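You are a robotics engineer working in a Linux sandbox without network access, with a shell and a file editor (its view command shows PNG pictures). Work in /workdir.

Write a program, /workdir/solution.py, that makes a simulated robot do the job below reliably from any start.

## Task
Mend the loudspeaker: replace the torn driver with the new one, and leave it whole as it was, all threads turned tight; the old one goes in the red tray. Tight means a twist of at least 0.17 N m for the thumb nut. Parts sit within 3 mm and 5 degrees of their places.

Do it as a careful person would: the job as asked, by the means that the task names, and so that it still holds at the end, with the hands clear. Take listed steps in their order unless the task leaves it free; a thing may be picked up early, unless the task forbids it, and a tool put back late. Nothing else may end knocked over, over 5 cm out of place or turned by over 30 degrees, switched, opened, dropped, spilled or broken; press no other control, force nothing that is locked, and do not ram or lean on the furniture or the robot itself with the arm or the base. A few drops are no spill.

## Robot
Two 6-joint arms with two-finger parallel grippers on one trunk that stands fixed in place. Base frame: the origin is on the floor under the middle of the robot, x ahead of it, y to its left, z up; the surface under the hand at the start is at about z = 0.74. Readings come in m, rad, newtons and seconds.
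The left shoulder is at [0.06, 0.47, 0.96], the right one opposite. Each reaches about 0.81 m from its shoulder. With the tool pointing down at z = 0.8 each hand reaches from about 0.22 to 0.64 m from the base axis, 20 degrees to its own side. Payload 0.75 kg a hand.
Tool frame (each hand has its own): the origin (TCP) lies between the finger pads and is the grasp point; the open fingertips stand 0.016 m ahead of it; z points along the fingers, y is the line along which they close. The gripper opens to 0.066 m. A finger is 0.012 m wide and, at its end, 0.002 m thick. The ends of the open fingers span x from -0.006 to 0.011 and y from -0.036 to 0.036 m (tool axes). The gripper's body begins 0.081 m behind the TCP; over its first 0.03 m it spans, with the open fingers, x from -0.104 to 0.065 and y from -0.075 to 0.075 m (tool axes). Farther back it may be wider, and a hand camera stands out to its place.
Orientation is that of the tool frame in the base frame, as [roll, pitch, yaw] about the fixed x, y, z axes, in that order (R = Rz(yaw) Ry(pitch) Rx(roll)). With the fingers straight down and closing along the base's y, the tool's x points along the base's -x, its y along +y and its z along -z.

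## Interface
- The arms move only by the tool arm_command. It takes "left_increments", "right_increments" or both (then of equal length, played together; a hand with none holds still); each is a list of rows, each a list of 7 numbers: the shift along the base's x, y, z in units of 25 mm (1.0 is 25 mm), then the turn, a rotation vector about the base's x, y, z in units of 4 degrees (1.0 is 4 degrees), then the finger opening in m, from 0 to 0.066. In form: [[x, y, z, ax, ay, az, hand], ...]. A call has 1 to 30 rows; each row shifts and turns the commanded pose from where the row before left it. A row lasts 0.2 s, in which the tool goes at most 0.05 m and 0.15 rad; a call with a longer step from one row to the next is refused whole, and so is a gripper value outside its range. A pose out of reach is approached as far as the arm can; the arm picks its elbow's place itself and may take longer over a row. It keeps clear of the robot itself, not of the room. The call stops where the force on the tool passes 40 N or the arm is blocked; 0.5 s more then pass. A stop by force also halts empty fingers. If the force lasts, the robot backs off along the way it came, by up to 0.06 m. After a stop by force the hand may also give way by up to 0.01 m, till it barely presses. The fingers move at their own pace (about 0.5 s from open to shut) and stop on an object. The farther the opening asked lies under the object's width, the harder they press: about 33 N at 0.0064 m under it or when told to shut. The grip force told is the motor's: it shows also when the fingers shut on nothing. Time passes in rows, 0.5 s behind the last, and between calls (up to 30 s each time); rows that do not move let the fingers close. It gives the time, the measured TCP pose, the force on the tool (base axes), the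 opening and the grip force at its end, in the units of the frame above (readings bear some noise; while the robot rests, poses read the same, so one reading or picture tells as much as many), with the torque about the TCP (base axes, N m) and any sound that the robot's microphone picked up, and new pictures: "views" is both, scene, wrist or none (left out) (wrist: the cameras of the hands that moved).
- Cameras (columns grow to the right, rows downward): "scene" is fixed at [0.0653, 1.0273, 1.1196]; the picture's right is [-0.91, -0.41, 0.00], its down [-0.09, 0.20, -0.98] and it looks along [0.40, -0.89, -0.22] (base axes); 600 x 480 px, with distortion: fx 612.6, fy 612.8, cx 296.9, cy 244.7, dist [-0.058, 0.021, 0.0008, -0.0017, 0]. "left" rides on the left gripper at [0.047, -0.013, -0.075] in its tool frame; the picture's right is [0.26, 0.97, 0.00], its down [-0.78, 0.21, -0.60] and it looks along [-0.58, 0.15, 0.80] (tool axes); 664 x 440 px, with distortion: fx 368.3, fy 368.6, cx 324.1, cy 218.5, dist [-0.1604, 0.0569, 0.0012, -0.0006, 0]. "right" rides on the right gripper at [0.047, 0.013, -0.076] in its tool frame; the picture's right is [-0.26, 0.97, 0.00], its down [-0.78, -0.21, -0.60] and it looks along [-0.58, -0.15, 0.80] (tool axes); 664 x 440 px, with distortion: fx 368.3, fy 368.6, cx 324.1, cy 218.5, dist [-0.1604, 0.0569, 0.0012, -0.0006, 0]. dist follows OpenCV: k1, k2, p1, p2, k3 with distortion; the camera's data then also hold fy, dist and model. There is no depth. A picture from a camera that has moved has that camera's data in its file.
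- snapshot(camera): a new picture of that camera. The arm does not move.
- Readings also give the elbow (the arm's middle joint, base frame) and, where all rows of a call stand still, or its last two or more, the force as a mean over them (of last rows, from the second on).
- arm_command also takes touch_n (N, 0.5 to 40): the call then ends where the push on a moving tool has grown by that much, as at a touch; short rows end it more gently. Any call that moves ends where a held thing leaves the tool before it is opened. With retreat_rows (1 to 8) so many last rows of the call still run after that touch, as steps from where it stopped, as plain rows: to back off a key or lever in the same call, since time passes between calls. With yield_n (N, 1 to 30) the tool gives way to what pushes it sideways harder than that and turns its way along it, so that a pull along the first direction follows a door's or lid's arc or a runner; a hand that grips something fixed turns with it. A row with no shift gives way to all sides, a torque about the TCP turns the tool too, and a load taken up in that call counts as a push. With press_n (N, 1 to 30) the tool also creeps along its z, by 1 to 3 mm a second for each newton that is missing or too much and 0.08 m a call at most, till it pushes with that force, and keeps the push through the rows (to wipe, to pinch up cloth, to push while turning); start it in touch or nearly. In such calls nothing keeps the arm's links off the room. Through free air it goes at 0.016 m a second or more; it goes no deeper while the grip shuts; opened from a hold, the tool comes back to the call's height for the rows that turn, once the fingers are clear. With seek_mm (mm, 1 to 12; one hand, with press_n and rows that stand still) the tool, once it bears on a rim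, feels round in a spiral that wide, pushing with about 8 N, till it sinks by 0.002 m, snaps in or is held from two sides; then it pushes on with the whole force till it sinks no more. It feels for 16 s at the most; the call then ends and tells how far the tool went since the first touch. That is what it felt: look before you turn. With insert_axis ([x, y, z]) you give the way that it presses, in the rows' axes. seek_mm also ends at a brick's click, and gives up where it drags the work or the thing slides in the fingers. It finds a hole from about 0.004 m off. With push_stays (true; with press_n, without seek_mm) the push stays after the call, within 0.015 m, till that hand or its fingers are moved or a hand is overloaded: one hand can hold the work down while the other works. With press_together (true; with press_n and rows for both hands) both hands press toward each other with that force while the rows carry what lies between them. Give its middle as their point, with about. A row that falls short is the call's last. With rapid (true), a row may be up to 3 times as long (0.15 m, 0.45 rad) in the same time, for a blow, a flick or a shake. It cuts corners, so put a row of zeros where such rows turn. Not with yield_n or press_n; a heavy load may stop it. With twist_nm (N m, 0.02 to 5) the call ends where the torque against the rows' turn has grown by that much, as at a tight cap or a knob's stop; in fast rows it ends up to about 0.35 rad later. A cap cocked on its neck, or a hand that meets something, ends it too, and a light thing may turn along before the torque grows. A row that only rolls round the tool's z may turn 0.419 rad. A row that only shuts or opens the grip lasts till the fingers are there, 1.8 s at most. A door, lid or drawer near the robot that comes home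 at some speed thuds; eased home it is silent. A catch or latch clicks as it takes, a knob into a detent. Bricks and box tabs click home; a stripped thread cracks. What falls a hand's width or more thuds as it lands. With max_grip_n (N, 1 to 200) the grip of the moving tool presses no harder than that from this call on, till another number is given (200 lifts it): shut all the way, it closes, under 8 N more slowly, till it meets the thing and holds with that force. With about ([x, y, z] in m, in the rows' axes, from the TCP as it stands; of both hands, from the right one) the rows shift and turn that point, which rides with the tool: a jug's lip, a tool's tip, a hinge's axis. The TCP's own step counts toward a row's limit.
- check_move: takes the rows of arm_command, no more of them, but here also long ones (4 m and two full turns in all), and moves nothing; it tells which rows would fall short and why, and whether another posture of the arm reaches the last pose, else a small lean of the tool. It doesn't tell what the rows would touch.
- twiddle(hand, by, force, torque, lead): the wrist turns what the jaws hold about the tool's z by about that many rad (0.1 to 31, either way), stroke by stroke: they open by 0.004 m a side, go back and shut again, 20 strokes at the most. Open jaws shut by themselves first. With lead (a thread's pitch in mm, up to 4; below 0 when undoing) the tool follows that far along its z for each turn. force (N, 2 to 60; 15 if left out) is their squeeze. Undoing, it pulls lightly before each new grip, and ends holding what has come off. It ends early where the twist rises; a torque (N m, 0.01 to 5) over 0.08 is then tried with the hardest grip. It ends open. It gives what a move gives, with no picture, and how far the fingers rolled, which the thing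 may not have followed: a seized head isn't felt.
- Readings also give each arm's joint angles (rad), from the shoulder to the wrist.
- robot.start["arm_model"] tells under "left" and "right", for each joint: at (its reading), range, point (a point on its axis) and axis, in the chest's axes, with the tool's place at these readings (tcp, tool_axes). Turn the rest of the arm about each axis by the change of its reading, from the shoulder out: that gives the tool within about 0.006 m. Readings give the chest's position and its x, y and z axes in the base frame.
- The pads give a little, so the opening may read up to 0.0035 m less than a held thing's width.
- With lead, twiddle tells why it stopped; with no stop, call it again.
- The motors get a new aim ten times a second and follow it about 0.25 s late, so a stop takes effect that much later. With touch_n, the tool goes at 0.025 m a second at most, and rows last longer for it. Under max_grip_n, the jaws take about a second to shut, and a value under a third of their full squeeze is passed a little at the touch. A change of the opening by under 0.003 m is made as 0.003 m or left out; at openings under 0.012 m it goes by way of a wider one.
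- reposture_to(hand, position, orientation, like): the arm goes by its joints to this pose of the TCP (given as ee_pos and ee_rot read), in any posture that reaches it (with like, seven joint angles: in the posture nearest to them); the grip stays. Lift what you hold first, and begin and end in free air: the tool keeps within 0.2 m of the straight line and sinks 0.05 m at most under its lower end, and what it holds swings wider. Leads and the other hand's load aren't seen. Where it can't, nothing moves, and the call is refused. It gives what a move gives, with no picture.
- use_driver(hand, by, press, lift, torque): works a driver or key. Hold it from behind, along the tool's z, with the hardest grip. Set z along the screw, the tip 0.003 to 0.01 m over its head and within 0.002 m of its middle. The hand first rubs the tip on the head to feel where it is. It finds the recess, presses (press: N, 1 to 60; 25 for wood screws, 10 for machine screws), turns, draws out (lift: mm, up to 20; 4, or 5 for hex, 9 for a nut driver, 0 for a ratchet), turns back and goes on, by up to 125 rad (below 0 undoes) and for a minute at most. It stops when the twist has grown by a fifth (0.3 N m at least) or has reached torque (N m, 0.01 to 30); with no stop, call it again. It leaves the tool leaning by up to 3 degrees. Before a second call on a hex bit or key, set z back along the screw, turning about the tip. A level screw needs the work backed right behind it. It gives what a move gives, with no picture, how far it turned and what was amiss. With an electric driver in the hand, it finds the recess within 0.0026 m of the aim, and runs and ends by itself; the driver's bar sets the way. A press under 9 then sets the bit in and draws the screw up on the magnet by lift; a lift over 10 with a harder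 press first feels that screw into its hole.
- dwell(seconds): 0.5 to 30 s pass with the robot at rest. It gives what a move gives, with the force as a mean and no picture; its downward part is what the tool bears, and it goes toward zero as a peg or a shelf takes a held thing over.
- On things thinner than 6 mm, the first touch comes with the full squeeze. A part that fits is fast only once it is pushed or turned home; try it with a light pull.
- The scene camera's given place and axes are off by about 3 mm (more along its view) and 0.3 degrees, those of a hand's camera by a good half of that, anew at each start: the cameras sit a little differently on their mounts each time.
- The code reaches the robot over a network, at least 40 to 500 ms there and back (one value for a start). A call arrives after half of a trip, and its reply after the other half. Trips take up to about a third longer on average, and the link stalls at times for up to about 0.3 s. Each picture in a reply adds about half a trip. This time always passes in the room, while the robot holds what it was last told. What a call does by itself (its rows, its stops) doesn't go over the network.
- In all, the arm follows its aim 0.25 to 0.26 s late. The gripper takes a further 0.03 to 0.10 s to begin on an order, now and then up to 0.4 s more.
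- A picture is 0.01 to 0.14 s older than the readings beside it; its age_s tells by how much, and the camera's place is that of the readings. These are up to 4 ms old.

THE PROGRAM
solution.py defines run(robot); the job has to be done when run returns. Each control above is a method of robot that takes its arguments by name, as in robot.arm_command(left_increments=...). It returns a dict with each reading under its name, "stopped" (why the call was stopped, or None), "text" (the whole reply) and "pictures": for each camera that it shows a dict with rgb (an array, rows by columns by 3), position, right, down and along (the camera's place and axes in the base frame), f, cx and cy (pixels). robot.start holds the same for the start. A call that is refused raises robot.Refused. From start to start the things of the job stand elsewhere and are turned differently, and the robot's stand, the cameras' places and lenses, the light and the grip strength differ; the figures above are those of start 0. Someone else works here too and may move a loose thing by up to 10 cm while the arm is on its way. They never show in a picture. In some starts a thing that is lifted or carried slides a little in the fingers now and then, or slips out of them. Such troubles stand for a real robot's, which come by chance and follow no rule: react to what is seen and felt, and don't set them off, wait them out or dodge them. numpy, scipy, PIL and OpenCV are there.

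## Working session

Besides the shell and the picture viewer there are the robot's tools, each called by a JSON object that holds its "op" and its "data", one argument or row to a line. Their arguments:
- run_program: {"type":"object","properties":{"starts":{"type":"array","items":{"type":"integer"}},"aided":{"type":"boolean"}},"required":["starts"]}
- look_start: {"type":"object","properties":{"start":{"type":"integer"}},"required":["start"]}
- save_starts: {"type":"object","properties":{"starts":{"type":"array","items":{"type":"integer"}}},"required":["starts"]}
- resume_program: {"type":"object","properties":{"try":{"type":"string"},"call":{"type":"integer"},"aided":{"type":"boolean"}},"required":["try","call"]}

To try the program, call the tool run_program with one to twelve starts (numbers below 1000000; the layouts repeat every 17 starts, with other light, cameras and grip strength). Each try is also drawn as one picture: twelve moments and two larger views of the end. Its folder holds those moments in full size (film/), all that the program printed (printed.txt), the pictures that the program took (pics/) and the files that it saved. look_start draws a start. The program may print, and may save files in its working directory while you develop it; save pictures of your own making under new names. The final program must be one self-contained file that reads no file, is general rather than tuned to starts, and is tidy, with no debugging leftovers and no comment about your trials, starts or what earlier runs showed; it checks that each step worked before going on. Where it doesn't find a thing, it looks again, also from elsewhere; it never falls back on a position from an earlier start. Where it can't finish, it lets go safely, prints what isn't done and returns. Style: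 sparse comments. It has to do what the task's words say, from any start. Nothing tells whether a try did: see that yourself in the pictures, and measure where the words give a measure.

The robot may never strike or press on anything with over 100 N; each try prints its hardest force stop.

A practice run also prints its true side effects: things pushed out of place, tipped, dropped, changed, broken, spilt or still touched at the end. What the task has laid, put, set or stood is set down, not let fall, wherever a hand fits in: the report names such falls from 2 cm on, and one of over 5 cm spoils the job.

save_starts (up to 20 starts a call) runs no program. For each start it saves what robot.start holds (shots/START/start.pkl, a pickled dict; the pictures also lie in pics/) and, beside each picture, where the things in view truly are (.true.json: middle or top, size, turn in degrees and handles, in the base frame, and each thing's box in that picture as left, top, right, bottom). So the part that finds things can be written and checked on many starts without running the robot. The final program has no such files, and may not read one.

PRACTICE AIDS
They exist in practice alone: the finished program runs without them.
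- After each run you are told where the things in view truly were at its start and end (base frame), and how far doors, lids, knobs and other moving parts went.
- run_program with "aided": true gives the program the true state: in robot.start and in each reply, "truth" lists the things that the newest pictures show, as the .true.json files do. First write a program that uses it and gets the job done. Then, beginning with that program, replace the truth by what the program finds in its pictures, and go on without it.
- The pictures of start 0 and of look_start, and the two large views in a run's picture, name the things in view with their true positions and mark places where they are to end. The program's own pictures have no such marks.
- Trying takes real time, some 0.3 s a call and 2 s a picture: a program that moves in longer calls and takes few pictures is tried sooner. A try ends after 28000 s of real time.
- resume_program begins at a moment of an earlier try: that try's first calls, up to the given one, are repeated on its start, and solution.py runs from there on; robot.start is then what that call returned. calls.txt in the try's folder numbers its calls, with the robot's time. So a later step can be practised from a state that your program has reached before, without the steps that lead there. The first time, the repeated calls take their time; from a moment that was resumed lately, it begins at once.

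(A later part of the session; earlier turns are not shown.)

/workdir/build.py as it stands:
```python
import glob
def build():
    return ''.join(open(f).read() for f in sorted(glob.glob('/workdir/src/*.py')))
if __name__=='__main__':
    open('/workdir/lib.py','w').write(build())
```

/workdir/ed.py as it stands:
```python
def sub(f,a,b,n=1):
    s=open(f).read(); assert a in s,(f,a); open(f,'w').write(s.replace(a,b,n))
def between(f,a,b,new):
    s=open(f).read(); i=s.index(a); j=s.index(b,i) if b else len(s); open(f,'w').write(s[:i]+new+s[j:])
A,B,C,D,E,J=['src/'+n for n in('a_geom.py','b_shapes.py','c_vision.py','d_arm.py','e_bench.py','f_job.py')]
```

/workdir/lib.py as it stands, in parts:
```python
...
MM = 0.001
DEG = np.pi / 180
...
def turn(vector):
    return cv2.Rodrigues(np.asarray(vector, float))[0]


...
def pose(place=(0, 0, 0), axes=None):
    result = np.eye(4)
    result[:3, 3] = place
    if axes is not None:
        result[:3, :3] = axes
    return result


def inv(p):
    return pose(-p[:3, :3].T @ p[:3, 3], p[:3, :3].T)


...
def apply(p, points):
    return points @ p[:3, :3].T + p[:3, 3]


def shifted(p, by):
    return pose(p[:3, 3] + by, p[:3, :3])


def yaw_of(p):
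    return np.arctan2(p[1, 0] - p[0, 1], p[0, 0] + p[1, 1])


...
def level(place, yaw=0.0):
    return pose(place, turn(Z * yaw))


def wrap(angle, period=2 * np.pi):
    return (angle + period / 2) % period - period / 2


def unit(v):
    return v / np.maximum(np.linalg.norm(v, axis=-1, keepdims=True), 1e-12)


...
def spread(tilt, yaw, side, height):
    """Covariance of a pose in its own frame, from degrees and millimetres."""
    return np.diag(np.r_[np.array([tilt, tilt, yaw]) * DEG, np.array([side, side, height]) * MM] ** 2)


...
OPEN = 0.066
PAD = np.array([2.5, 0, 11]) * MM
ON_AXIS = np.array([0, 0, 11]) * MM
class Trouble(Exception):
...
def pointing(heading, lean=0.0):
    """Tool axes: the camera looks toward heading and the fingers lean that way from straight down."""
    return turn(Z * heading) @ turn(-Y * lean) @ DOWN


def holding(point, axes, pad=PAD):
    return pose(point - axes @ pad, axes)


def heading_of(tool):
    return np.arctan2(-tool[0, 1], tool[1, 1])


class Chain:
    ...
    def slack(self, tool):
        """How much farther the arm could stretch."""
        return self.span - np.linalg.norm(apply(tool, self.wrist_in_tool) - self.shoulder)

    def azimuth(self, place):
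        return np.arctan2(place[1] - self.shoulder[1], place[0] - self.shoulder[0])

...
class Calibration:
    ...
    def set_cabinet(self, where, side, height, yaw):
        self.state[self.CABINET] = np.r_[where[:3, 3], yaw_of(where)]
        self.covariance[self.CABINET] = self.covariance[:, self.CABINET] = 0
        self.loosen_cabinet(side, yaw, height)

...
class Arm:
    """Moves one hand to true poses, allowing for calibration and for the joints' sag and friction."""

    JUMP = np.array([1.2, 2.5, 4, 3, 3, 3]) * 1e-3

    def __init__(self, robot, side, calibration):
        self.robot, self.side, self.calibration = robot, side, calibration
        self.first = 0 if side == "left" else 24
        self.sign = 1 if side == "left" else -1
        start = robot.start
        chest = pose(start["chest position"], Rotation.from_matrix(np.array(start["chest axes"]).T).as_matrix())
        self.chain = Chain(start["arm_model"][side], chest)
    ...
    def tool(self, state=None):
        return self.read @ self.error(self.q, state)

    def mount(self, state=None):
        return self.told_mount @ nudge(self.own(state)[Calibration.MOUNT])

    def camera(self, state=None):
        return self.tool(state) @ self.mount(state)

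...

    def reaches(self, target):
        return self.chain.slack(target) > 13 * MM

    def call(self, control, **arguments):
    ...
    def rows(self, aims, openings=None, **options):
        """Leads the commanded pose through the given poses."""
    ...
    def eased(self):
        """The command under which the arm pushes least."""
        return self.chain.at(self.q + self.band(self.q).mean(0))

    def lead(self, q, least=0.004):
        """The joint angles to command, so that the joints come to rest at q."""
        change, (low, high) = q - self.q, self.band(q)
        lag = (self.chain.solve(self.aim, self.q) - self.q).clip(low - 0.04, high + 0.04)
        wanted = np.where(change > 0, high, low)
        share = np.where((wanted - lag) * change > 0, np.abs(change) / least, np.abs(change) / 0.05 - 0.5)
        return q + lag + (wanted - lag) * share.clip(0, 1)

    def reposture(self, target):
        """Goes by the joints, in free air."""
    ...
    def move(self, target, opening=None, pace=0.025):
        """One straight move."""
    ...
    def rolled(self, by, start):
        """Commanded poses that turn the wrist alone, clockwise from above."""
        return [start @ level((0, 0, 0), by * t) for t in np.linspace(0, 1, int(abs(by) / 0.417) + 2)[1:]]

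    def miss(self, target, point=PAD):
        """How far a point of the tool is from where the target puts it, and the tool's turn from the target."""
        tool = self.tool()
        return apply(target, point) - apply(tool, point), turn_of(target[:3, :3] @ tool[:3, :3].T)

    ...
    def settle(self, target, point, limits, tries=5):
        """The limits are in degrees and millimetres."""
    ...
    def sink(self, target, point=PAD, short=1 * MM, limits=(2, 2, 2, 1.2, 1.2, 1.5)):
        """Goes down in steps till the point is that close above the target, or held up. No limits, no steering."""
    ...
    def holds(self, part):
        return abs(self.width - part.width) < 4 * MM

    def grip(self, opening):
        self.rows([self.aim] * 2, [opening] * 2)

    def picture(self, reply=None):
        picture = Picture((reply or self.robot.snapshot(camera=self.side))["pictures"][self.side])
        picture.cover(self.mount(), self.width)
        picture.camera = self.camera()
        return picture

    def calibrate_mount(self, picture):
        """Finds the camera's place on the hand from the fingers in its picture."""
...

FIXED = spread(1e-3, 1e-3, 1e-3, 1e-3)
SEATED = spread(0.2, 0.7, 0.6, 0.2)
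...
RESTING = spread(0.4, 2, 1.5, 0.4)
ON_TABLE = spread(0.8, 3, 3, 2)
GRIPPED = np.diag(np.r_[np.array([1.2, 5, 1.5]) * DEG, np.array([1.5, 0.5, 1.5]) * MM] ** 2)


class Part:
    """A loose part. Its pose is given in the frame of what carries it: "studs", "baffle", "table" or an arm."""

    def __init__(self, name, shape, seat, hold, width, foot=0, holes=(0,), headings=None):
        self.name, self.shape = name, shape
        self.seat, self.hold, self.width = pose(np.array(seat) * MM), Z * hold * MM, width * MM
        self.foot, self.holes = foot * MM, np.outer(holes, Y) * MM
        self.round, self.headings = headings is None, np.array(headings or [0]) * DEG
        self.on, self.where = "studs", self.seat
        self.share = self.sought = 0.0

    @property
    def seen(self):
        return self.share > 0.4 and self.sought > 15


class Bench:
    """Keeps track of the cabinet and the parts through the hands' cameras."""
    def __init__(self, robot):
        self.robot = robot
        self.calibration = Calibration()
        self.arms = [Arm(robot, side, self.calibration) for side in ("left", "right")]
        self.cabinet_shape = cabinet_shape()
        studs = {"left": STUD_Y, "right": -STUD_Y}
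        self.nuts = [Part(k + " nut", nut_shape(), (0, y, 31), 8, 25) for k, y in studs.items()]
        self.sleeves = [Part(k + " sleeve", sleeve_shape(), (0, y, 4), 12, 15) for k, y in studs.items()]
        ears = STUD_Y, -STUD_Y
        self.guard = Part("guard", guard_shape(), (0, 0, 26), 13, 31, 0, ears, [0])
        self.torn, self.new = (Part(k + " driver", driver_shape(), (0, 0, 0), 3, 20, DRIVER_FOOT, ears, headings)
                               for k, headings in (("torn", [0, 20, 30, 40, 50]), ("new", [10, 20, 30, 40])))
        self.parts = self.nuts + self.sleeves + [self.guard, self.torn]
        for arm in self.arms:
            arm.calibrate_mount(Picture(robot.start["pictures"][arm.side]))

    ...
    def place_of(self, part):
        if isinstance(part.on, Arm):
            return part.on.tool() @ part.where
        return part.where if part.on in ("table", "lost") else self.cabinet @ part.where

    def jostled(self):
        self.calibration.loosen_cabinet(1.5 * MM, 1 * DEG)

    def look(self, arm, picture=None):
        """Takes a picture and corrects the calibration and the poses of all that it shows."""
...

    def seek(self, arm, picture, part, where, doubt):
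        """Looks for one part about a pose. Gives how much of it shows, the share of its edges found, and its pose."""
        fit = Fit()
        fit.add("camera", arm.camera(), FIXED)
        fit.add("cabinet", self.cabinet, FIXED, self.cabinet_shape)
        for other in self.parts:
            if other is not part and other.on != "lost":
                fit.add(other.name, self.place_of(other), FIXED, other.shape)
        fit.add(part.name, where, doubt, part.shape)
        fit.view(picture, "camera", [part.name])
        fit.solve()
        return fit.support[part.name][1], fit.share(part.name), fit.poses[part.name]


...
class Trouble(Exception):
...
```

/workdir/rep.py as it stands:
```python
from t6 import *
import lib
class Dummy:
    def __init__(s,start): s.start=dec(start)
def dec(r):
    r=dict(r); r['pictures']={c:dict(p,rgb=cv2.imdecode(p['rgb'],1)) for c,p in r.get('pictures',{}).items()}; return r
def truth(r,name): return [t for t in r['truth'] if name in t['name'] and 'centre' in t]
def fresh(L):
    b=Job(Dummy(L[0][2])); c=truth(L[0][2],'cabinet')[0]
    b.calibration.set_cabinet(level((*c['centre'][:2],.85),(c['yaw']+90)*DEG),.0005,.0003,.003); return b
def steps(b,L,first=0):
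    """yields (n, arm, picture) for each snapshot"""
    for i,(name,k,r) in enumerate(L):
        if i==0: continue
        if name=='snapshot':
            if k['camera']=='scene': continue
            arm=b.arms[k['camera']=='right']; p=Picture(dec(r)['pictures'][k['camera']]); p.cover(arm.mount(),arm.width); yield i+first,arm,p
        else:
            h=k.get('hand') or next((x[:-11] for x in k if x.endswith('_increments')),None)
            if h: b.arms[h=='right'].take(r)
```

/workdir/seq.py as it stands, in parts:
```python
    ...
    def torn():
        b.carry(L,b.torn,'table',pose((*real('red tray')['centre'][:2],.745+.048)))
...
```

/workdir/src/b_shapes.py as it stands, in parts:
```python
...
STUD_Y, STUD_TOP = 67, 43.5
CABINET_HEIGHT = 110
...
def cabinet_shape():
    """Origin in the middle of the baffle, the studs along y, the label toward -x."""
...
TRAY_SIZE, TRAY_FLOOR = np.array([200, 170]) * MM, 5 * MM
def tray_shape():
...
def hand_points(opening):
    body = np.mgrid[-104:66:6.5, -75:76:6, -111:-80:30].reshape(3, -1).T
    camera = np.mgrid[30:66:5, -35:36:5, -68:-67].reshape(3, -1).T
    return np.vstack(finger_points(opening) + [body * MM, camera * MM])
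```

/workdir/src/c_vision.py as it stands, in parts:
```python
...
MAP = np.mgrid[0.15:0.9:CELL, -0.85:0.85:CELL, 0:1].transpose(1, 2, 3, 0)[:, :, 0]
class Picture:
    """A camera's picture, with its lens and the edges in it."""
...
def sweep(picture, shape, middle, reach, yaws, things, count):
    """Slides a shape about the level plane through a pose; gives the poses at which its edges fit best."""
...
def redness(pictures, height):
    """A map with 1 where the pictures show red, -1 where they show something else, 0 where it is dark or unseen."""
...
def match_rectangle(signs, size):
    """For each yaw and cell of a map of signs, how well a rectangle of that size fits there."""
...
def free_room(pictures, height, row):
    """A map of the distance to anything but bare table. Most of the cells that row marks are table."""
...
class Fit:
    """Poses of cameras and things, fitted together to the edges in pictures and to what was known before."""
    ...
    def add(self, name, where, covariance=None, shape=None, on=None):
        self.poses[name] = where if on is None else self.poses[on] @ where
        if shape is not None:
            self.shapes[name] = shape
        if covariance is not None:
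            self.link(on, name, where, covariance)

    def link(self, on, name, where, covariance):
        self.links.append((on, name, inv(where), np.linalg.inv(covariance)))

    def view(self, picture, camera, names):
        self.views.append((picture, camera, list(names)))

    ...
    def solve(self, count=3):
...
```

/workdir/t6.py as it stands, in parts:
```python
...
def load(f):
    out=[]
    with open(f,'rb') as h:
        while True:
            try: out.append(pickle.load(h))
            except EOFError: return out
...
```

```bash
cd /workdir; cat > v/e4.py <<'EOF'
import sys; sys.path.insert(0,'/workdir')
from ed import *
sub(D,'''.clip(low - 0.04, high + 0.04)''','''.clip(low - self.WINDUP, high + self.WINDUP)''')
sub(D,'''    JUMP = np''','''    WINDUP = np.array([40, 40, 70, 40, 50, 40]) * 1e-3
    JUMP = np''')
sub(D,'''    def reaches(self, target):
        return self.chain.slack(target) > 13 * MM
''','''    def reaches(self, target, slack=13 * MM):
        return self.chain.slack(target) > slack

    def lean_for(self, place, point, slack):
        """The least lean at which a point of the tool gets to a place."""
        heading = self.chain.azimuth(place)
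        return next((lean for lean in np.arange(50) * DEG
                     if self.reaches(holding(place, pointing(heading, lean), point), slack)), np.inf)
''')
# ---------------- bench
sub(E,'''FIXED = spread''','''TABLE_HEIGHT = 0.74
FIXED = spread''')
sub(E,'''ON_TABLE = spread(0.8, 3, 3, 2)
''','''ON_TABLE = spread(0.8, 3, 3, 2)
SLID = spread(6, 6, 5, 6)
''')
sub(E,'''    """A loose part. Its pose is given in the frame of what carries it: "studs", "baffle", "table" or an arm."""

    def __init__(self, name, shape, seat, hold, width, foot=0, holes=(0,), headings=None):''',
'''    """A loose part. Its pose is given in the frame of what carries it: "studs", "baffle", "table" or an arm."""

    def __init__(self, name, shape, seat=(0, 0, 0), hold=0, width=0, foot=0, holes=(0,), headings=None):''')
between(E,'        self.parts = self.nuts','    @property\n    def cabinet','''        self.tray = Part("red tray", tray_shape(), headings=[0])
        self.new.on = self.tray.on = "lost"
        self.parts = self.nuts + self.sleeves + [self.guard, self.torn, self.new, self.tray]
        self.cabinet_seen = False

''')
sub(E,'''        self.cabinet_shape = cabinet_shape()
''','''        self.cabinet_shape = cabinet_shape()
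''')
between(E,'    def seek(self',None,'''    def scene(self):
        return Picture(self.robot.snapshot(camera="scene")["pictures"]["scene"])

    def things(self, but=None):
        """The shapes and poses of all that is known, but one part."""
        return [(self.cabinet_shape, self.cabinet)] + [(part.shape, self.place_of(part)) for part in self.parts
                                                       if part is not but and part.on != "lost"]

    def seek(self, picture, part, where, doubt):
        """Looks for a part about a pose. Gives how sure that is, from 0 to 1, and the pose that fits."""
        fit = Fit()
        fit.add("camera", picture.camera, FIXED)
        for number, (shape, place) in enumerate(self.things(but=part)):
            fit.add(number, place, None, shape)
            fit.link(None, number, place, FIXED)
        fit.add(part.name, where, doubt, part.shape)
        fit.view(picture, "camera", [part.name])
        fit.solve()
        found, sought = fit.support[part.name]
        return found / (sought + 10), fit.poses[part.name]

    def put(self, part, on, where):
        """Notes what carries a part, and its pose in the base frame."""
        part.on, part.where = on, np.eye(4)
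        part.where = inv(self.place_of(part)) @ where

    def find_cabinet(self, picture):
        """Finds the cabinet, with what stands on it, in a picture of the scene."""
        middle = level((0.47, 0, TABLE_HEIGHT + CABINET_HEIGHT * MM))
        found = []
        for rough in sweep(picture, self.cabinet_shape, middle, 0.25, np.arange(-40, 50, 10) * DEG, [], 3):
            for yaw in yaw_of(rough), wrap(yaw_of(rough) + np.pi / 2, np.pi):
                fit = Fit()
                fit.add("camera", picture.camera, FIXED)
                fit.add("cabinet", level(rough[:3, 3], yaw), spread(0.2, 4, 10, 2), self.cabinet_shape)
                for part in self.parts:
                    if part.on in ("studs", "baffle"):
                        fit.add(part.name, part.where, SEATED, part.shape, on="cabinet")
                fit.view(picture, "camera", fit.shapes)
                found.append((fit.solve(2), fit.share("cabinet"), fit.poses["cabinet"]))
        _, share, where = max(found, key=lambda f: f[0])
        if share < 0.3:
            raise Trouble("the loudspeaker is not to be seen")
        self.calibration.set_cabinet(level(np.r_[where[:2, 3], middle[2, 3]], yaw_of(where)), 6 * MM, 2 * MM, 1.5 * DEG)

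    def find_tray(self, pictures):
        """Finds the tray by its colour, and then by its edges in the first of the pictures."""
        yaws, scores = match_rectangle(redness(pictures, self.table_height + 0.02), TRAY_SIZE)
        best = np.unravel_index(scores.argmax(), scores.shape)
        if scores[best] < 0.5:
            return False
        place = MAP[best[1:]] + Z * self.table_height
        starts = [level(place, yaws[best[0]] + more) for more in (0, np.pi / 2)]
        if self.tray.on == "table":
            starts.append(self.tray.where)
        sure, where = max((self.seek(pictures[0], self.tray, start, spread(0.3, 5, 12, 2)) for start in starts),
                          key=lambda f: f[0])
        self.put(self.tray, "table", where if sure > 0.35 else starts[0])
        return True

    def spot(self, picture, part, near, reach):
        """Looks for an upright part on the studs, the baffle and the table. Tells whether it was found."""
        things, cabinet = self.things(but=part), self.cabinet
        yaws = [0] if part.round else np.arange(0, 180, 15) * DEG
        guesses = [("table", where) for where in sweep(
            picture, part.shape, level([*near[:2], self.table_height + part.foot]), reach, yaws[::1 + 3 * (part.foot > 0)], things, 3)]
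        if part.round:
            guesses += [("baffle", where) for where in sweep(picture, part.shape, cabinet, 0.085, yaws, things, 3)]
        found = [(0.0, None, None)]
        for on, where in guesses:
            over_cabinet = np.abs(apply(inv(cabinet), where[:3, 3])[:2]).max() < 0.085
            if over_cabinet == (on == "baffle"):
                for yaw in [0] if not part.foot else np.arange(0, 180, 30) * DEG:
                    doubt = spread(0.5, 1 if part.round else 10, 4, 2)
                    found.append((*self.seek(picture, part, where @ level((0, 0, 0), yaw), doubt), on))
        if part.round:
            doubt = spread(1, 1, 1.5, 3)
            found.append((*self.seek(picture, part, cabinet @ part.seat, doubt), "studs"))
        else:
            found.append((*self.seek(picture, part, cabinet @ part.seat, spread(1, 2, 1.5, 2)), "studs"))
        taken = [where[:3, 3] for shape, where in things if shape.size == part.shape.size]
        found = [f for f in found if not f[0] or all(np.linalg.norm(f[1][:3, 3] - t) > 0.012 for t in taken)]
        sure, where, on = max(found, key=lambda f: f[0])
        if sure > 0.45:
            self.put(part, on, where)
        return sure > 0.45
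''')
sub(E,'''            fit.add(number, place, None, shape)
            fit.link(None, number, place, FIXED)
''','''            fit.add(number, place, FIXED, shape)
''')
EOF
python3 v/e4.py && python3 build.py; cat > t14.py <<'EOF'
from rep import *
import json,time,sys,types
def tr(i,name):
    for c in('scene','left','right'):
        for t in json.load(open(f'shots/{i}/pics/000_{c}.true.json'))['things']:
            if name in t['name'] and 'centre' in t: return t
def err(w,t,per=np.pi): return '(%4.0f %4.0f %3.0f %4.1f)'%(*((w[:2,3]-t['centre'][:2])/MM),w[2,3]/MM,wrap(yaw_of(w)-(t['yaw']+90)*DEG,per)/DEG)
if __name__=='__main__':
  olds=Bench.seek; log=[]
  def seek(s,*a): r=olds(s,*a); log.append(r[0]); return r
  Bench.seek=seek
  for i in map(int,sys.argv[1:]):
    st=pickle.load(open(f'shots/{i}/start.pkl','rb')); b=Bench(types.SimpleNamespace(start=st))
    for a in b.arms: a.calibrate_mount(Picture(st['pictures'][a.side]))
    sc=Picture(st['pictures']['scene']); t=time.time(); b.find_cabinet(sc)
    s=f'{i:2} cab '+err(b.cabinet,tr(i,'cabinet'))+'%.0fs'%(time.time()-t)
    for a in b.arms:
        f=b.look(a,a.picture(st)); s+=' %s %.2f/%3.0f'%(a.side[0],f.share('cabinet'),f.support['cabinet'][1])
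    s+=err(b.cabinet,tr(i,'cabinet'))
    P=[a.picture(st) for a in b.arms]
    t=time.time(); log.clear(); ok=b.spot(P[1],b.new,(.42,-.25),.2); s+=' | new %d %s %.2f'%(ok,b.new.on[:2],max(log))+err(b.new.where,tr(i,'new'))+'%.0fs'%(time.time()-t)
    tt=tr(i,'red tray'); tt['yaw']-=90
    for ps in ([P[0],P[1],sc],[sc]):
        b.tray.on='lost'; log.clear(); b.find_tray(ps); s+=' | tray %.2f %.2f'%tuple(log)+err(b.tray.where,tt)
    print(s,flush=True)
EOF
(python3 t14.py 0 1 2 3 4 5 6 7 8 > v/o1.txt 2>&1 &  python3 t14.py 9 10 11 12 13 14 15 16 > v/o2.txt 2>&1; wait); cat v/o1.txt v/o2.txt
```

```text
 0 cab (   2   -8 850  0.1)2s l 0.78/205 r 0.77/286(   4   -3 850 -0.4) | new 1 ta 0.74(   2   -3 787 -0.3)2s | tray 0.50 0.42(   7   -1 739 -0.4) | tray 0.34 0.53(   7  -16 736  0.1)
 1 cab (  -1    3 850  0.5)2s l 0.75/210 r 0.75/172(   3    2 849  0.4) | new 1 ta 0.73(   6    3 786 12.7)2s | tray 0.56 0.37(   1    4 735  0.9) | tray 0.55 0.36(  -2    1 735  0.7)
 2 cab (   4    8 850  0.1)2s l 0.77/170 r 0.77/196(   7    4 850  1.2) | new 1 ta 0.73(  14    3 787  1.0)1s | tray 0.47 0.33(  -1    4 738  1.8) | tray 0.50 0.41(   5    6 738  0.2)
 3 cab (   2    1 850  0.0)2s l 0.70/151 r 0.75/203(  -2   -3 850  0.5) | new 1 ta 0.71(   1   -3 788  0.5)2s | tray 0.57 0.38(  -4    1 735  0.2) | tray 0.54 0.36(   3    2 738 -0.2)
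 4 cab (   9   -3 850  0.6)2s l 0.76/320 r 0.81/292(   0   -3 850 -1.1) | new 1 ta 0.77(  -5   -3 788 -1.5)1s | tray 0.58 0.43(   6    1 739 -0.8) | tray 0.56 0.40(   8   -4 737  0.5)
 5 cab (   4    5 850 -0.2)2s l 0.70/133 r 0.78/129(   1    4 850 -1.0) | new 1 ta 0.77(  -4    4 788 11.4)2s | tray 0.55 0.43(   6    6 738 -1.5) | tray 0.38 0.32(  -7   18 738 -5.8)
 6 cab (  -0   -5 850  0.2)2s l 0.77/154 r 0.75/306(   1    1 850  0.6) | new 1 ta 0.71(   4   -0 789  0.7)2s | tray 0.56 0.41(  -2    4 736  1.1) | tray 0.46 0.37(  -3   -5 738  0.5)
 7 cab (   6   -4 850  0.2)1s l 0.80/280 r 0.77/231(  -1   -2 850  1.1) | new 1 ta 0.74(   4   -3 787  1.1)1s | tray 0.58 0.36(  -7   -2 740  1.2) | tray 0.52 0.40(   5   -6 737  0.1)
 8 cab (   4    0 850  0.1)2s l 0.59/ 80 r 0.72/209(  -3    4 849 -0.7) | new 1 ta 0.71(  -6    4 787 -0.9)1s | tray 0.45 0.22(  -4    4 736  1.0) | tray 0.55 0.39(   4   -2 737  0.2)
 9 cab (   3    9 850  0.4)2s l 0.76/317 r 0.71/300(  -4    3 850 -0.0) | new 1 ta 0.64(  -4    3 788  0.3)2s | tray 0.55 0.42(  -4    6 737  0.4) | tray 0.42 0.32(   1   12 738  0.2)
10 cab (   0  -14 850  0.1)2s l 0.75/278 r 0.66/213(  -2   -4 850  0.1) | new 1 ta 0.63(  -1   -5 788  6.6)2s | tray 0.56 0.29(  -1    1 733  0.4) | tray 0.54 0.39(  -1  -12 738  0.5)
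11 cab (  -4   -3 850 -0.1)2s l 0.75/302 r 0.76/280(   1    1 850  0.2) | new 1 ta 0.72(   2    1 787 -0.3)2s | tray 0.60 0.38(  -0    2 739  0.6) | tray 0.35 0.32(  12    4 740 -6.0)
12 cab (  -2   -6 850  0.1)2s l 0.78/214 r 0.79/236(   1   -1 850 -0.3) | new 1 ta 0.74(  -0   -2 788 11.4)1s | tray 0.50 0.33(   4    1 737 -0.3) | tray 0.39 0.48(   2   -9 736  0.5)
13 cab (   1    6 850  0.3)2s l 0.74/315 r 0.79/337(  -2    6 851  0.2) | new 1 ta 0.74(  -1    7 789  0.2)1s | tray 0.58 0.43(  -3    9 738  0.6) | tray 0.44 0.35(  -1    6 738  1.4)
14 cab (   2    6 850 -0.2)2s l 0.75/236 r 0.78/252(  -2    5 850  0.0) | new 1 ta 0.76(  -2    5 788 -0.1)1s | tray 0.63 0.44(  -2    7 741  0.5) | tray 0.51 0.43(   4    6 738 -0.2)
15 cab (  -2   -1 850 -0.1)2s l 0.77/242 r 0.71/371(  -1   -0 851 -0.4) | new 1 ta 0.62(  -3   -0 789 -11.9)2s | tray 0.64 0.43(   2    2 741 -0.0) | tray 0.47 0.30(  -2    0 739  1.3)
16 cab (   1   -0 850 -0.0)1s l 0.79/204 r 0.76/311(  -3   -0 850 -0.6) | new 1 ta 0.75(  -6    0 788 -1.2)2s | tray 0.61 0.37(   0    4 737 -0.3) | tray 0.56 0.35(   3   -1 737  0.2)
```

```bash
cd /workdir; cat > v/e5.py <<'EOF'
import sys; sys.path.insert(0,'/workdir')
from ed import *
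between(E,'    def spot(self',None,'''    def spot(self, picture, part, near, reach):
        """Looks for an upright part on the studs, the baffle and the table. Tells whether it was found."""
        things, cabinet = self.things(but=part), self.cabinet
        planes = [("table", level([*near[:2], self.table_height + part.foot]), reach)]
        planes += [("baffle", cabinet, 0.085)] * part.round
        found = [(*self.seek(picture, part, cabinet @ part.seat, spread(1, 2, 1.5, 3)), "studs")]
        for on, middle, reach in planes:
            for where in sweep(picture, part.shape, middle, reach, [0] if part.round else [0, 1, 2], things, 3):
                if (np.abs(apply(inv(cabinet), where[:3, 3])[:2]).max() < 0.085) == (on == "baffle"):
                    for turned in sweep(picture, part.shape, where, 0, [0] if part.round else np.arange(36) * 5 * DEG, things, 1):
                        found.append((*self.seek(picture, part, turned, spread(0.5, 4, 4, 2)), on))
        taken = [where[:3, 3] for shape, where in things if shape.size == part.shape.size]
        for sure, where, on in sorted(found, key=lambda f: -f[0]):
            if sure > 0.45 and all(np.linalg.norm(where[:3, 3] - place) > 0.012 for place in taken):
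                self.put(part, on, where)
                return True
        return False
''')
open(J,'w').write('''

# ---------------------------------------------------------------- moving the parts

CLEAR = (STUD_TOP + 15) * MM
ABOVE_ALL = 0.075


class Handling(Bench):

    def __init__(self, robot):
        super().__init__(robot)
        self.working = None

    def nearer_arm(self, place):
        return min(self.arms, key=lambda arm: np.linalg.norm(place - arm.chain.shoulder) + 0.005 * arm.sign)

    def rise(self, arm):
        """Lifts a hand straight up, till it is above all on the cabinet."""
        height = self.cabinet[2, 3] + ABOVE_ALL - arm.tool()[2, 3]
        if height > 0.02:
            arm.move(shifted(arm.tool(), Z * height), pace=0.015)

    def rest(self, arm):
        self.rise(arm)
        arm.reposture(pose((0.27, 0.40 * arm.sign, 1.02), pointing(-0.3 * arm.sign)))

    def use(self, arm):
        """Gets the other hand out of the way."""
        if self.working is not arm:
            self.rest(self.arms[self.arms[0] is arm])
        self.working = arm

    def travel(self, arm, target, opening=None):
        if not arm.aim_known:
            arm.reposture(shifted(arm.tool(), Z * 0.002))
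        arm.move(target, opening, pace=0.035)

    def view(self, arm, place, distance):
        """A picture of a place from above, with that place clear of the fingers."""
        self.use(arm)
        self.rise(arm)
        point = apply(arm.mount(), unit(np.array([0, -0.25, 1])) * distance)
        lean = min(arm.lean_for(place, point, 0.04), 40 * DEG)
        target = holding(place, pointing(arm.chain.azimuth(place), lean), point)
        target[2, 3] = max(target[2, 3], self.cabinet[2, 3] + ABOVE_ALL)
        self.travel(arm, arm.within_reach(target), OPEN)
        picture = arm.picture()
        self.look(arm, picture)
        picture.camera = arm.camera()
        return picture

    def search(self, part, near):
        """Looks for a part round a place, from one side after the other."""
        part.on = "lost"
        over_cabinet = np.linalg.norm(near[:2] - self.cabinet[:2, 3]) < 0.12
        views = [(0, 0, 0.17)] * bool(over_cabinet)
        views += [(x, y, 0.3) for x, y in ((0, 0), (-0.1, 0), (0, -0.17), (0, 0.17), (0.12, 0), (0, -0.35), (0, 0.35))]
        for x, y, distance in views:
            place = np.array([near[0] + x, near[1] + y, self.cabinet[2, 3] if distance < 0.2 else self.table_height])
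            if self.spot(self.view(self.nearer_arm(place), place, distance), part, place, 0.16):
                return
        raise Trouble(f"the {part.name} is not to be found")

    # ------------------------------------------------------------ choosing a grasp

    def route(self, part, where, on):
        """The poses by which a part leaves that place."""
        above = shifted(where, Z * (self.cabinet[2, 3] + CLEAR - where[2, 3]))
        if part.foot and on == "studs":
            return [above, shifted(above, self.cabinet[:3, :3] @ [-0.035, 0, part.foot])]
        return [shifted(above, Z * part.foot)]

    def clearance(self, part, tool, opening):
        points = apply(tool, hand_points(opening))
        return min(shape.gap(apply(inv(where), points)) for shape, where in self.things(but=part))

    def best_end(self, arm, part, grasp, where, on, yaws):
        """The cost and the pose of the best of the ways in which a part may be turned at one end of a carry."""
        options = []
        for yaw in yaws:
            turned = where @ level((0, 0, 0), yaw)
            slack = min(arm.chain.slack(p @ grasp) for p in self.route(part, turned, on)) / MM
            if slack > 13:
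                off = abs(wrap(heading_of(turned @ grasp) - arm.chain.azimuth(where[:3, 3])))
                options.append((3 * off ** 2 + (0.5 if part.foot else 0.3) * max(35 - slack, 0), turned))
        best = np.inf, None
        for cost, turned in sorted(options, key=lambda option: option[0]):
            if cost < best[0]:
                gap = self.clearance(part, turned @ grasp, part.width + 0.012)
                cost += 8 * max(6 - gap / MM, 0) if gap > 0 else np.inf
                best = min(best, (cost, turned), key=lambda option: option[0])
        return best

    def best_goal(self, arm, part, grasp, goal, on):
        step = 180 if on == "studs" and not part.round else 15
        return self.best_end(arm, part, grasp, goal, on, np.arange(0, 360, step) * DEG)

    def choose_grasp(self, arm, part, goal, on):
        """The cost of the best carry with that arm, the tool's pose on the part, and the part's yaw at first."""
        place = self.place_of(part)
        source = level(place[:3, 3], yaw_of(place))
        yaws = np.arange(0, 360, 15 if part.round else 180) * DEG
        best = np.inf, None, None
        for lean in range(0, 48, 2):
            for heading in part.headings * -arm.sign if lean < best[0] else []:
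                grasp = holding(part.hold, pointing(heading, lean * DEG))
                cost, turned = self.best_end(arm, part, grasp, source, part.on, yaws)
                cost += lean + (10 * abs(heading) if on == "studs" else 0)
                if cost < best[0]:
                    cost += self.best_goal(arm, part, grasp, goal, on)[0]
                    best = min(best, (cost, grasp, yaw_of(turned)), key=lambda option: option[0])
        return best

    # ------------------------------------------------------------ picking and placing

    def upright(self, part, yaw):
        """Where the part stands, counted as turned by about that yaw."""
        place = self.place_of(part)
        return level(place[:3, 3], yaw if part.round else yaw + wrap(yaw_of(place) - yaw, np.pi))

    def watch(self, arm, part):
        self.look(arm)
        if part.on is arm and not arm.holds(part):
            raise Trouble(f"the {part.name} has left the fingers")
        if part.on is arm and part.share < 0.5:
            sure, where = self.seek(arm.picture(), part, self.place_of(part), SLID)
            if sure > max(part.share, 0.4):
                return self.put(part, arm, where)
        if not part.seen:
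            raise Trouble(f"the {part.name} is not where it should be")

    def seize(self, arm, part, grasp, yaw):
        above = self.route(part, self.upright(part, yaw), part.on)[0]
        self.travel(arm, above @ grasp, part.width + 0.016)
        self.watch(arm, part)
        if above[2, 3] - self.place_of(part)[2, 3] > 0.07:
            self.travel(arm, shifted(self.upright(part, yaw) @ grasp, Z * 0.035))
            self.watch(arm, part)
        target = self.upright(part, yaw) @ grasp
        arm.settle(shifted(target, Z * (arm.tool()[2, 3] - target[2, 3])), PAD, (2, 2, 2, 2, 2, 10), tries=3)
        arm.opening = part.width + 0.012
        arm.sink(target, short=1.5 * MM)
        arm.settle(target, PAD, (1.5, 1.5, 1.5, 1.3, 1.3, 2.5), tries=4)
        arm.grip(0.0)
        if not arm.holds(part):
            raise Trouble(f"the fingers missed the {part.name}")

    def pick(self, arm, part, grasp, yaw):
        self.seize(arm, part, grasp, yaw)
        on, source = part.on, self.upright(part, yaw)
        self.put(part, arm, source)
        part.where[1, 3] -= apply(part.where, part.hold)[1]
        arm.laden = part.foot > 0
        self.lift(arm, part, source, on)

    def lift(self, arm, part, source, on):
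        above, *onward = self.route(part, source, on)
        for _ in range(5):
            arm.move(self.tool_for(part, above), pace=0.025 if on == "table" else 0.01)
            if on != "table":
                self.jostled()
            self.watch(arm, part)
            if apply(self.place_of(part), part.holes)[:, 2].min() > above[2, 3] - 6 * MM:
                break
        else:
            raise Trouble(f"the {part.name} would not come free")
        for where in onward:
            arm.move(self.tool_for(part, where))

    def bring(self, arm, part, goal, on):
        for where in self.route(part, goal, on)[::-1]:
            self.travel(arm, self.tool_for(part, where))
        self.watch(arm, part)

    def tool_for(self, part, where):
        """The tool's pose that puts the held part there. The turn of a round part about its axis doesn't count."""
        target = where @ inv(part.where)
        if part.round:
            target = where @ level((0, 0, 0), yaw_of(where) - heading_of(target)) @ inv(part.where)
        return target

    def let_go(self, arm, part, on):
        self.put(part, on, self.place_of(part))
        arm.laden = False
        arm.rows([arm.eased()] * 3, [0.0] + [part.width + 0.012] * 2)
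        self.jostled()

    def withdraw(self, arm, part):
        height = self.cabinet[2, 3] + CLEAR - self.place_of(part)[2, 3]
        arm.move(shifted(arm.tool(), Z * (0.04 if height > 0.07 else height)), pace=0.012)
        self.watch(arm, part)
        self.rise(arm)

    def set_down(self, arm, part, goal, on):
        """The goal is a function, as its pose is corrected on the way."""
        if on == "table":
            self.travel(arm, shifted(self.tool_for(part, goal()), Z * 0.02))
        arm.sink(self.tool_for(part, goal()), part.where[:3, 3], 0.6 * MM if on == "baffle" else -12 * MM)
        self.let_go(arm, part, on)
        self.withdraw(arm, part)

    def height_of(self, part):
        """How high the highest of the part's holes is above the baffle."""
        return apply(inv(self.cabinet) @ self.place_of(part), part.holes)[:, 2].max()

    def slip_on(self, arm, part, yaw, end):
        """Puts a held part over the studs and lowers it to that height."""
        def at(height):
            return self.tool_for(part, level(apply(self.cabinet, np.r_[part.seat[:2, 3], height]), yaw))

        def entered():
            return self.height_of(part) < (STUD_TOP - 2.5) * MM

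        turns = (1.5, 1.5, 5) if part.round else (1, 1, 0.4)
        for _ in range(6):
            point = part.where[:3, 3]
            arm.settle(at(CLEAR), point, (*turns, 2, 2, 5), tries=3)
            arm.sink(at(STUD_TOP * MM), point, 6 * MM, (*turns, 1.2, 1.2, 1.5))
            self.watch(arm, part)
            point = part.where[:3, 3]
            over = shifted(at(STUD_TOP * MM), arm.rise()[1] * 4 * MM)
            for _ in range(6):
                if entered() or arm.settle(over, point, (*turns, 0.7, 0.7, 3), tries=1):
                    break
            arm.sink(at(STUD_TOP * MM), point, -4 * MM, (*turns, 0.9, 0.9, 1.5))
            self.jostled()
            self.watch(arm, part)
            if entered():
                break
            arm.move(at(CLEAR), pace=0.01)
            self.watch(arm, part)
        else:
            raise Trouble(f"the {part.name} would not go over the studs")
        arm.sink(at(end), part.where[:3, 3], 0.6 * MM, None)

    def carry(self, part, on, place, arms=None):
        """Takes a part to a place, which a function gives in the base frame."""
        arm = part.on
        if not isinstance(arm, Arm):
            options = [(*self.choose_grasp(arm, part, place(), on), arm) for arm in arms or self.arms]
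            cost, grasp, yaw, arm = min(options, key=lambda option: option[0])
            if cost == np.inf:
                raise Trouble(f"the {part.name} is out of reach")
            self.use(arm)
            self.pick(arm, part, grasp, yaw)
        grasp = self.tool_for(part, np.eye(4))
        goal = self.best_goal(arm, part, grasp, place(), on)[1]
        if goal is None:
            raise Trouble(f"the {part.name} cannot be brought to its place")
        self.bring(arm, part, goal, on)
        if on == "studs":
            self.slip_on(arm, part, yaw_of(goal), (inv(self.cabinet) @ place())[2, 3])
            self.let_go(arm, part, on)
            if part not in self.nuts:
                self.withdraw(arm, part)
        else:
            self.set_down(arm, part, lambda: level(place()[:3, 3], yaw_of(goal)), on)


# ---------------------------------------------------------------- the job

THREAD, PITCH = 6.3 * MM, 1 * MM
TIGHT = 0.26
AROUND_NUT, NUT_GRIP, STROKE = 36 * MM, 11 * MM, 5.4
SPOTS = np.array([(-52, 67), (-70, 28), (38, 70), (69, 38)]) * MM


class Job(Handling):

    def nut_arm(self, nut):
        return self.nearer_arm((self.cabinet @ nut.seat)[:3, 3])

    def on_nut(self, arm, nut, above=0.0):
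        """The tool's pose round a nut, in the middle of a stroke."""
        centre = self.place_of(nut)[:3, 3] + Z * NUT_GRIP
        heading, lean = arm.chain.azimuth(centre), arm.lean_for(centre, ON_AXIS, 13 * MM)
        if lean > 17 * DEG:
            raise Trouble(f"the {nut.name} is out of reach")
        target = holding(centre + Z * (above + 8 * MM * lean), pointing(heading, lean), ON_AXIS)
        return shifted(target, -turn(Z * heading) @ X * above * 0.4)

    def reach_nut(self, arm, nut):
        self.use(arm)
        if np.linalg.norm(arm.miss(self.on_nut(arm, nut))[0]) > 0.012:
            self.travel(arm, self.on_nut(arm, nut, 0.05), 0.04)
            self.watch(arm, nut)
            self.travel(arm, self.on_nut(arm, nut, 0.018))
            self.watch(arm, nut)
            arm.move(self.on_nut(arm, nut), pace=0.01)

    def centre_on(self, arm, nut, point=ON_AXIS):
        target = self.on_nut(arm, nut)
        target = target @ level((0, 0, 0), yaw_of(inv(target) @ arm.tool())) @ pose(ON_AXIS - point)
        arm.settle(target, point, (3.5, 3.5, 5, 1.4, 1.4, 3), tries=4)

    def wind_to(self, arm, angle):
        if abs(angle - arm.q[5]) > 0.15:
            arm.rows(arm.rolled(angle - arm.q[5], arm.eased()))

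    def stroke(self, arm, nut, way, **options):
        """Grips, turns, opens and turns back. Tells whether it was stopped on the way."""
        self.wind_to(arm, -STROKE / 2 * way)
        self.centre_on(arm, nut)
        start = arm.eased()
        there = arm.rolled(STROKE * way, start)
        back = arm.rolled(-STROKE * way, there[-1])
        turns, stopped = 0.82, False
        try:
            arm.rows([start] * 2 + there + there[-1:] + back,
                     [AROUND_NUT] + [nut.width - 4 * MM] * (1 + len(there)) + [AROUND_NUT] * (1 + len(back)), **options)
        except Trouble:
            turns, stopped = (arm.q[5] * way + STROKE / 2) / (2 * np.pi), True
            arm.grip(AROUND_NUT)
        nut.where[2, 3] = np.clip(nut.where[2, 3] - way * turns * PITCH, nut.seat[2, 3], nut.seat[2, 3] + THREAD)
        self.jostled()
        return stopped

    def turns_from_seat(self, nut):
        return (nut.where[2, 3] - nut.seat[2, 3]) / PITCH

    def undo(self, nut):
        arm = self.nut_arm(nut)
        self.reach_nut(arm, nut)
        for count in range(20):
            self.stroke(arm, nut, -1)
            if count % 2 == 0 or self.turns_from_seat(nut) > 5.5:
                self.watch(arm, nut)
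            if self.turns_from_seat(nut) > THREAD / PITCH - 0.6:
                self.stroke(arm, nut, -1)
                self.wind_to(arm, 0)
                return self.rise(arm)
        raise Trouble(f"the {nut.name} would not come off")

    def tighten(self, arm, nut):
        """Turns slowly with the hardest grip. Tells whether the full twist was reached."""
        self.wind_to(arm, -0.5)
        self.watch(arm, nut)
        self.centre_on(arm, nut, (ON_AXIS + PAD) / 2)
        arm.grip(0.0)
        twists = [0.0]
        while np.mean(twists[-2:]) < TIGHT and len(twists) < 16 and arm.holds(nut):
            arm.rows(arm.rolled(0.14 if twists[-1] < 0.13 else 0.06 if twists[-1] < TIGHT else 0.01, arm.aim))
            twists.append(-arm.torque @ arm.read[:3, 2])
        arm.grip(AROUND_NUT)
        self.jostled()
        return np.mean(twists[-2:]) >= TIGHT

    def do_up(self, nut):
        arm = self.nut_arm(nut)
        self.reach_nut(arm, nut)
        bound = 0
        for count in range(24):
            stopped = self.stroke(arm, nut, 1, twist_nm=0.12)
            if count % 2 == 0 or stopped:
                self.watch(arm, nut)
            left = self.turns_from_seat(nut)
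            if (left < 0.8 and stopped or left < 0.1) and self.tighten(arm, nut):
                return self.rise(arm)
            bound = bound + 1 if stopped and left > 1.5 else 0
            if bound == 2:
                for _ in range(2):
                    self.stroke(arm, nut, -1)
        raise Trouble(f"the {nut.name} would not turn tight")

    # ------------------------------------------------------------ the steps

    def survey(self):
        start, scene = self.robot.start, Picture(self.robot.start["pictures"]["scene"])
        self.find_cabinet(scene)
        for arm in self.arms:
            arm.calibrate_mount(arm.picture(start))
            self.look(arm, arm.picture(start))
        pictures = [arm.picture(start) for arm in self.arms]
        self.find_tray(pictures + [scene])
        any(self.spot(picture, self.new, picture.camera[:3, 3] + 0.15 * X, 0.3) for picture in pictures[::-1])

    def park(self, part):
        """Stands a nut or a sleeve on the baffle, in the first free spot on its hand's side."""
        arm = part.on if isinstance(part.on, Arm) else self.nearer_arm(self.place_of(part)[:3, 3])
        others = [other.where[:3, 3] for other in self.parts if other.on == "baffle" and other is not part]
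        spots = [pose([x, y * side, 0]) for side in (arm.sign, -arm.sign) for x, y in SPOTS]
        spots = [s for s in spots if all(np.linalg.norm(s[:3, 3] - other) > 0.035 for other in others)]
        if self.nut_arm(self.nuts[0]) is not self.nut_arm(self.nuts[1]):
            spots.sort(key=lambda s: s[1, 3] * arm.sign < 0)
        if part in self.nuts:
            spots = [s for s in spots if abs(s[1, 3]) > 0.06]
        self.carry(part, "baffle", lambda: self.cabinet @ spots[0], [arm])

    def bare_spot(self, arm):
        """A free place on the table, on that arm's side."""
        middle = self.cabinet[:3, 3]
        away = np.abs(MAP - middle)
        row = (away[..., 0] < 0.1) & (away[..., 1] < 0.6)
        out = np.linalg.norm((MAP - arm.chain.shoulder)[..., :2], axis=2)
        pictures = []
        for aside in 0.48, 0.3, 0.62:
            place = np.array([middle[0] - 0.03, middle[1] + aside * arm.sign, self.table_height])
            pictures.append(self.view(arm, place, 0.38))
            room = free_room(pictures, self.table_height, row)
            cost = np.where((room > 0.095) & (out > 0.24) & (out < 0.5), 0.2 * away.sum(2) - room.clip(0, 0.13), np.inf)
            if cost.min() < np.inf:
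                return pose(MAP.reshape(-1, 3)[cost.argmin()] + Z * self.table_height)

    def take_off_nut(self, nut):
        if nut.on == "studs":
            self.undo(nut)
        if nut.on != "baffle":
            self.park(nut)

    def take_off_sleeve(self, sleeve):
        if sleeve.on != "baffle":
            self.park(sleeve)

    def take_off_guard(self, guard):
        first = self.nearer_arm(self.cabinet[:3, 3] - 0.02 * Y)
        for arm in sorted(self.arms, key=lambda arm: arm is not first):
            if self.guard_spot is None:
                self.guard_spot, self.guard_arm = self.bare_spot(arm), arm
        if self.guard_spot is None:
            raise Trouble("there is no room on the table for the guard")
        if guard.on != "table":
            self.carry(guard, "table", lambda: self.guard_spot, [self.guard_arm])

    guard_spot = None

    def in_tray(self, part):
        place = apply(inv(self.tray.where), self.place_of(part)[:3, 3])
        return part.on == "table" and (np.abs(place[:2]) < TRAY_SIZE / 2 - 0.045).all()

    def discard(self, torn):
        if not self.find_tray([self.scene()]) and self.tray.on == "lost":
            raise Trouble("the red tray is not to be seen")
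        self.carry(torn, "table", lambda: shifted(self.tray.where, Z * (TRAY_FLOOR + torn.foot)))
        self.find_tray([self.scene()])
        if not self.in_tray(torn):
            raise Trouble("the torn driver is not in the tray")

    def put_on(self, part):
        if part.on == "lost":
            self.search(part, self.cabinet[:3, 3] - 0.25 * Y)
        if part.on != "studs":
            arms = [self.nearer_arm((self.cabinet @ part.seat)[:3, 3])] if part.round else None
            self.carry(part, "studs", lambda: shifted(self.cabinet @ part.seat, Z * THREAD * (part in self.nuts)), arms)
        if part in self.nuts:
            self.do_up(part)
        elif np.linalg.norm(part.where[:3, 3] - part.seat[:3, 3]) > 2.5 * MM:
            raise Trouble(f"the {part.name} is not seated")

    def recover(self, part):
        """Gets the hand clear and finds out where the part has got to."""
        arm = self.working
        if part.on is arm and arm.holds(part):
            place = self.place_of(part)
            return self.lift(arm, part, level(place[:3, 3], yaw_of(place)), "baffle")
        last = self.place_of(part)[:3, 3]
        part.on, arm.laden = "lost", False
        arm.grip(part.width + 0.012)
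        self.rise(arm)
        self.look(arm)
        if not self.cabinet_seen and np.linalg.norm(last - self.cabinet[:3, 3]) < 0.15:
            self.rest(arm)
            self.find_cabinet(self.scene())
        self.search(part, last)

    def steps(self):
        return ([(self.take_off_nut, nut) for nut in self.nuts] + [(self.take_off_guard, self.guard)]
                + [(self.take_off_sleeve, sleeve) for sleeve in self.sleeves] + [(self.discard, self.torn)]
                + [(self.put_on, part) for part in [self.new, *self.sleeves[::-1], self.guard, *self.nuts[::-1]]])

    def insist(self, step, part):
        for left in range(4, -1, -1):
            try:
                return step(part)
            except Trouble as trouble:
                if not left:
                    raise
                print(f"Trying again: {trouble}")
            self.recover(part)
''')
sub(D,'''    def lean_for(self''','''    def within_reach(self, target):
        """The target, drawn in toward the shoulder or pushed away from it where need be."""
        out = unit((target[:3, 3] - self.chain.shoulder) * [1, 1, 0])
        while not self.reaches(target, 0.03):
            target = shifted(target, -0.01 * out)
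        return shifted(target, out * max(0.22 - (target[:3, 3] - self.chain.shoulder) @ out, 0))

    def lean_for(self''')
EOF
python3 v/e5.py && python3 build.py; (python3 t14.py 1 5 10 > v/o1.txt 2>&1 &  python3 t14.py 12 15 9 > v/o2.txt 2>&1; wait); cat v/o1.txt v/o2.txt
```

```text
 1 cab (  -1    3 850  0.5)2s l 0.75/210 r 0.75/172(   3    2 849  0.4) | new 1 ta 0.73(   6    3 786  0.2)1s | tray 0.56 0.37(   1    4 735  0.9) | tray 0.55 0.36(  -2    1 735  0.7)
 5 cab (   4    5 850 -0.2)2s l 0.70/133 r 0.78/129(   1    4 850 -1.0) | new 1 ta 0.76(  -4    4 788 -0.8)1s | tray 0.55 0.43(   6    6 738 -1.5) | tray 0.38 0.32(  -7   18 738 -5.8)
10 cab (   0  -14 850  0.1)2s l 0.75/278 r 0.66/213(  -2   -4 850  0.1) | new 1 ta 0.68(  -1   -5 788 -0.4)1s | tray 0.56 0.29(  -1    1 733  0.4) | tray 0.54 0.39(  -1  -12 738  0.5)
12 cab (  -2   -6 850  0.1)2s l 0.78/214 r 0.79/236(   1   -1 850 -0.3) | new 1 ta 0.74(  -0   -2 788 -0.7)1s | tray 0.50 0.33(   4    1 737 -0.3) | tray 0.39 0.48(   2   -9 736  0.5)
15 cab (  -2   -1 850 -0.1)2s l 0.77/242 r 0.71/371(  -1   -0 851 -0.4) | new 1 ta 0.68(  -3   -0 788  0.0)1s | tray 0.64 0.43(   2    2 741 -0.0) | tray 0.47 0.30(  -2    0 739  1.3)
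 9 cab (   3    9 850  0.4)2s l 0.76/317 r 0.71/300(  -4    3 850 -0.0) | new 1 ta 0.64(  -4    3 788  0.3)1s | tray 0.55 0.42(  -4    6 737  0.4) | tray 0.42 0.32(   1   12 738  0.2)
```

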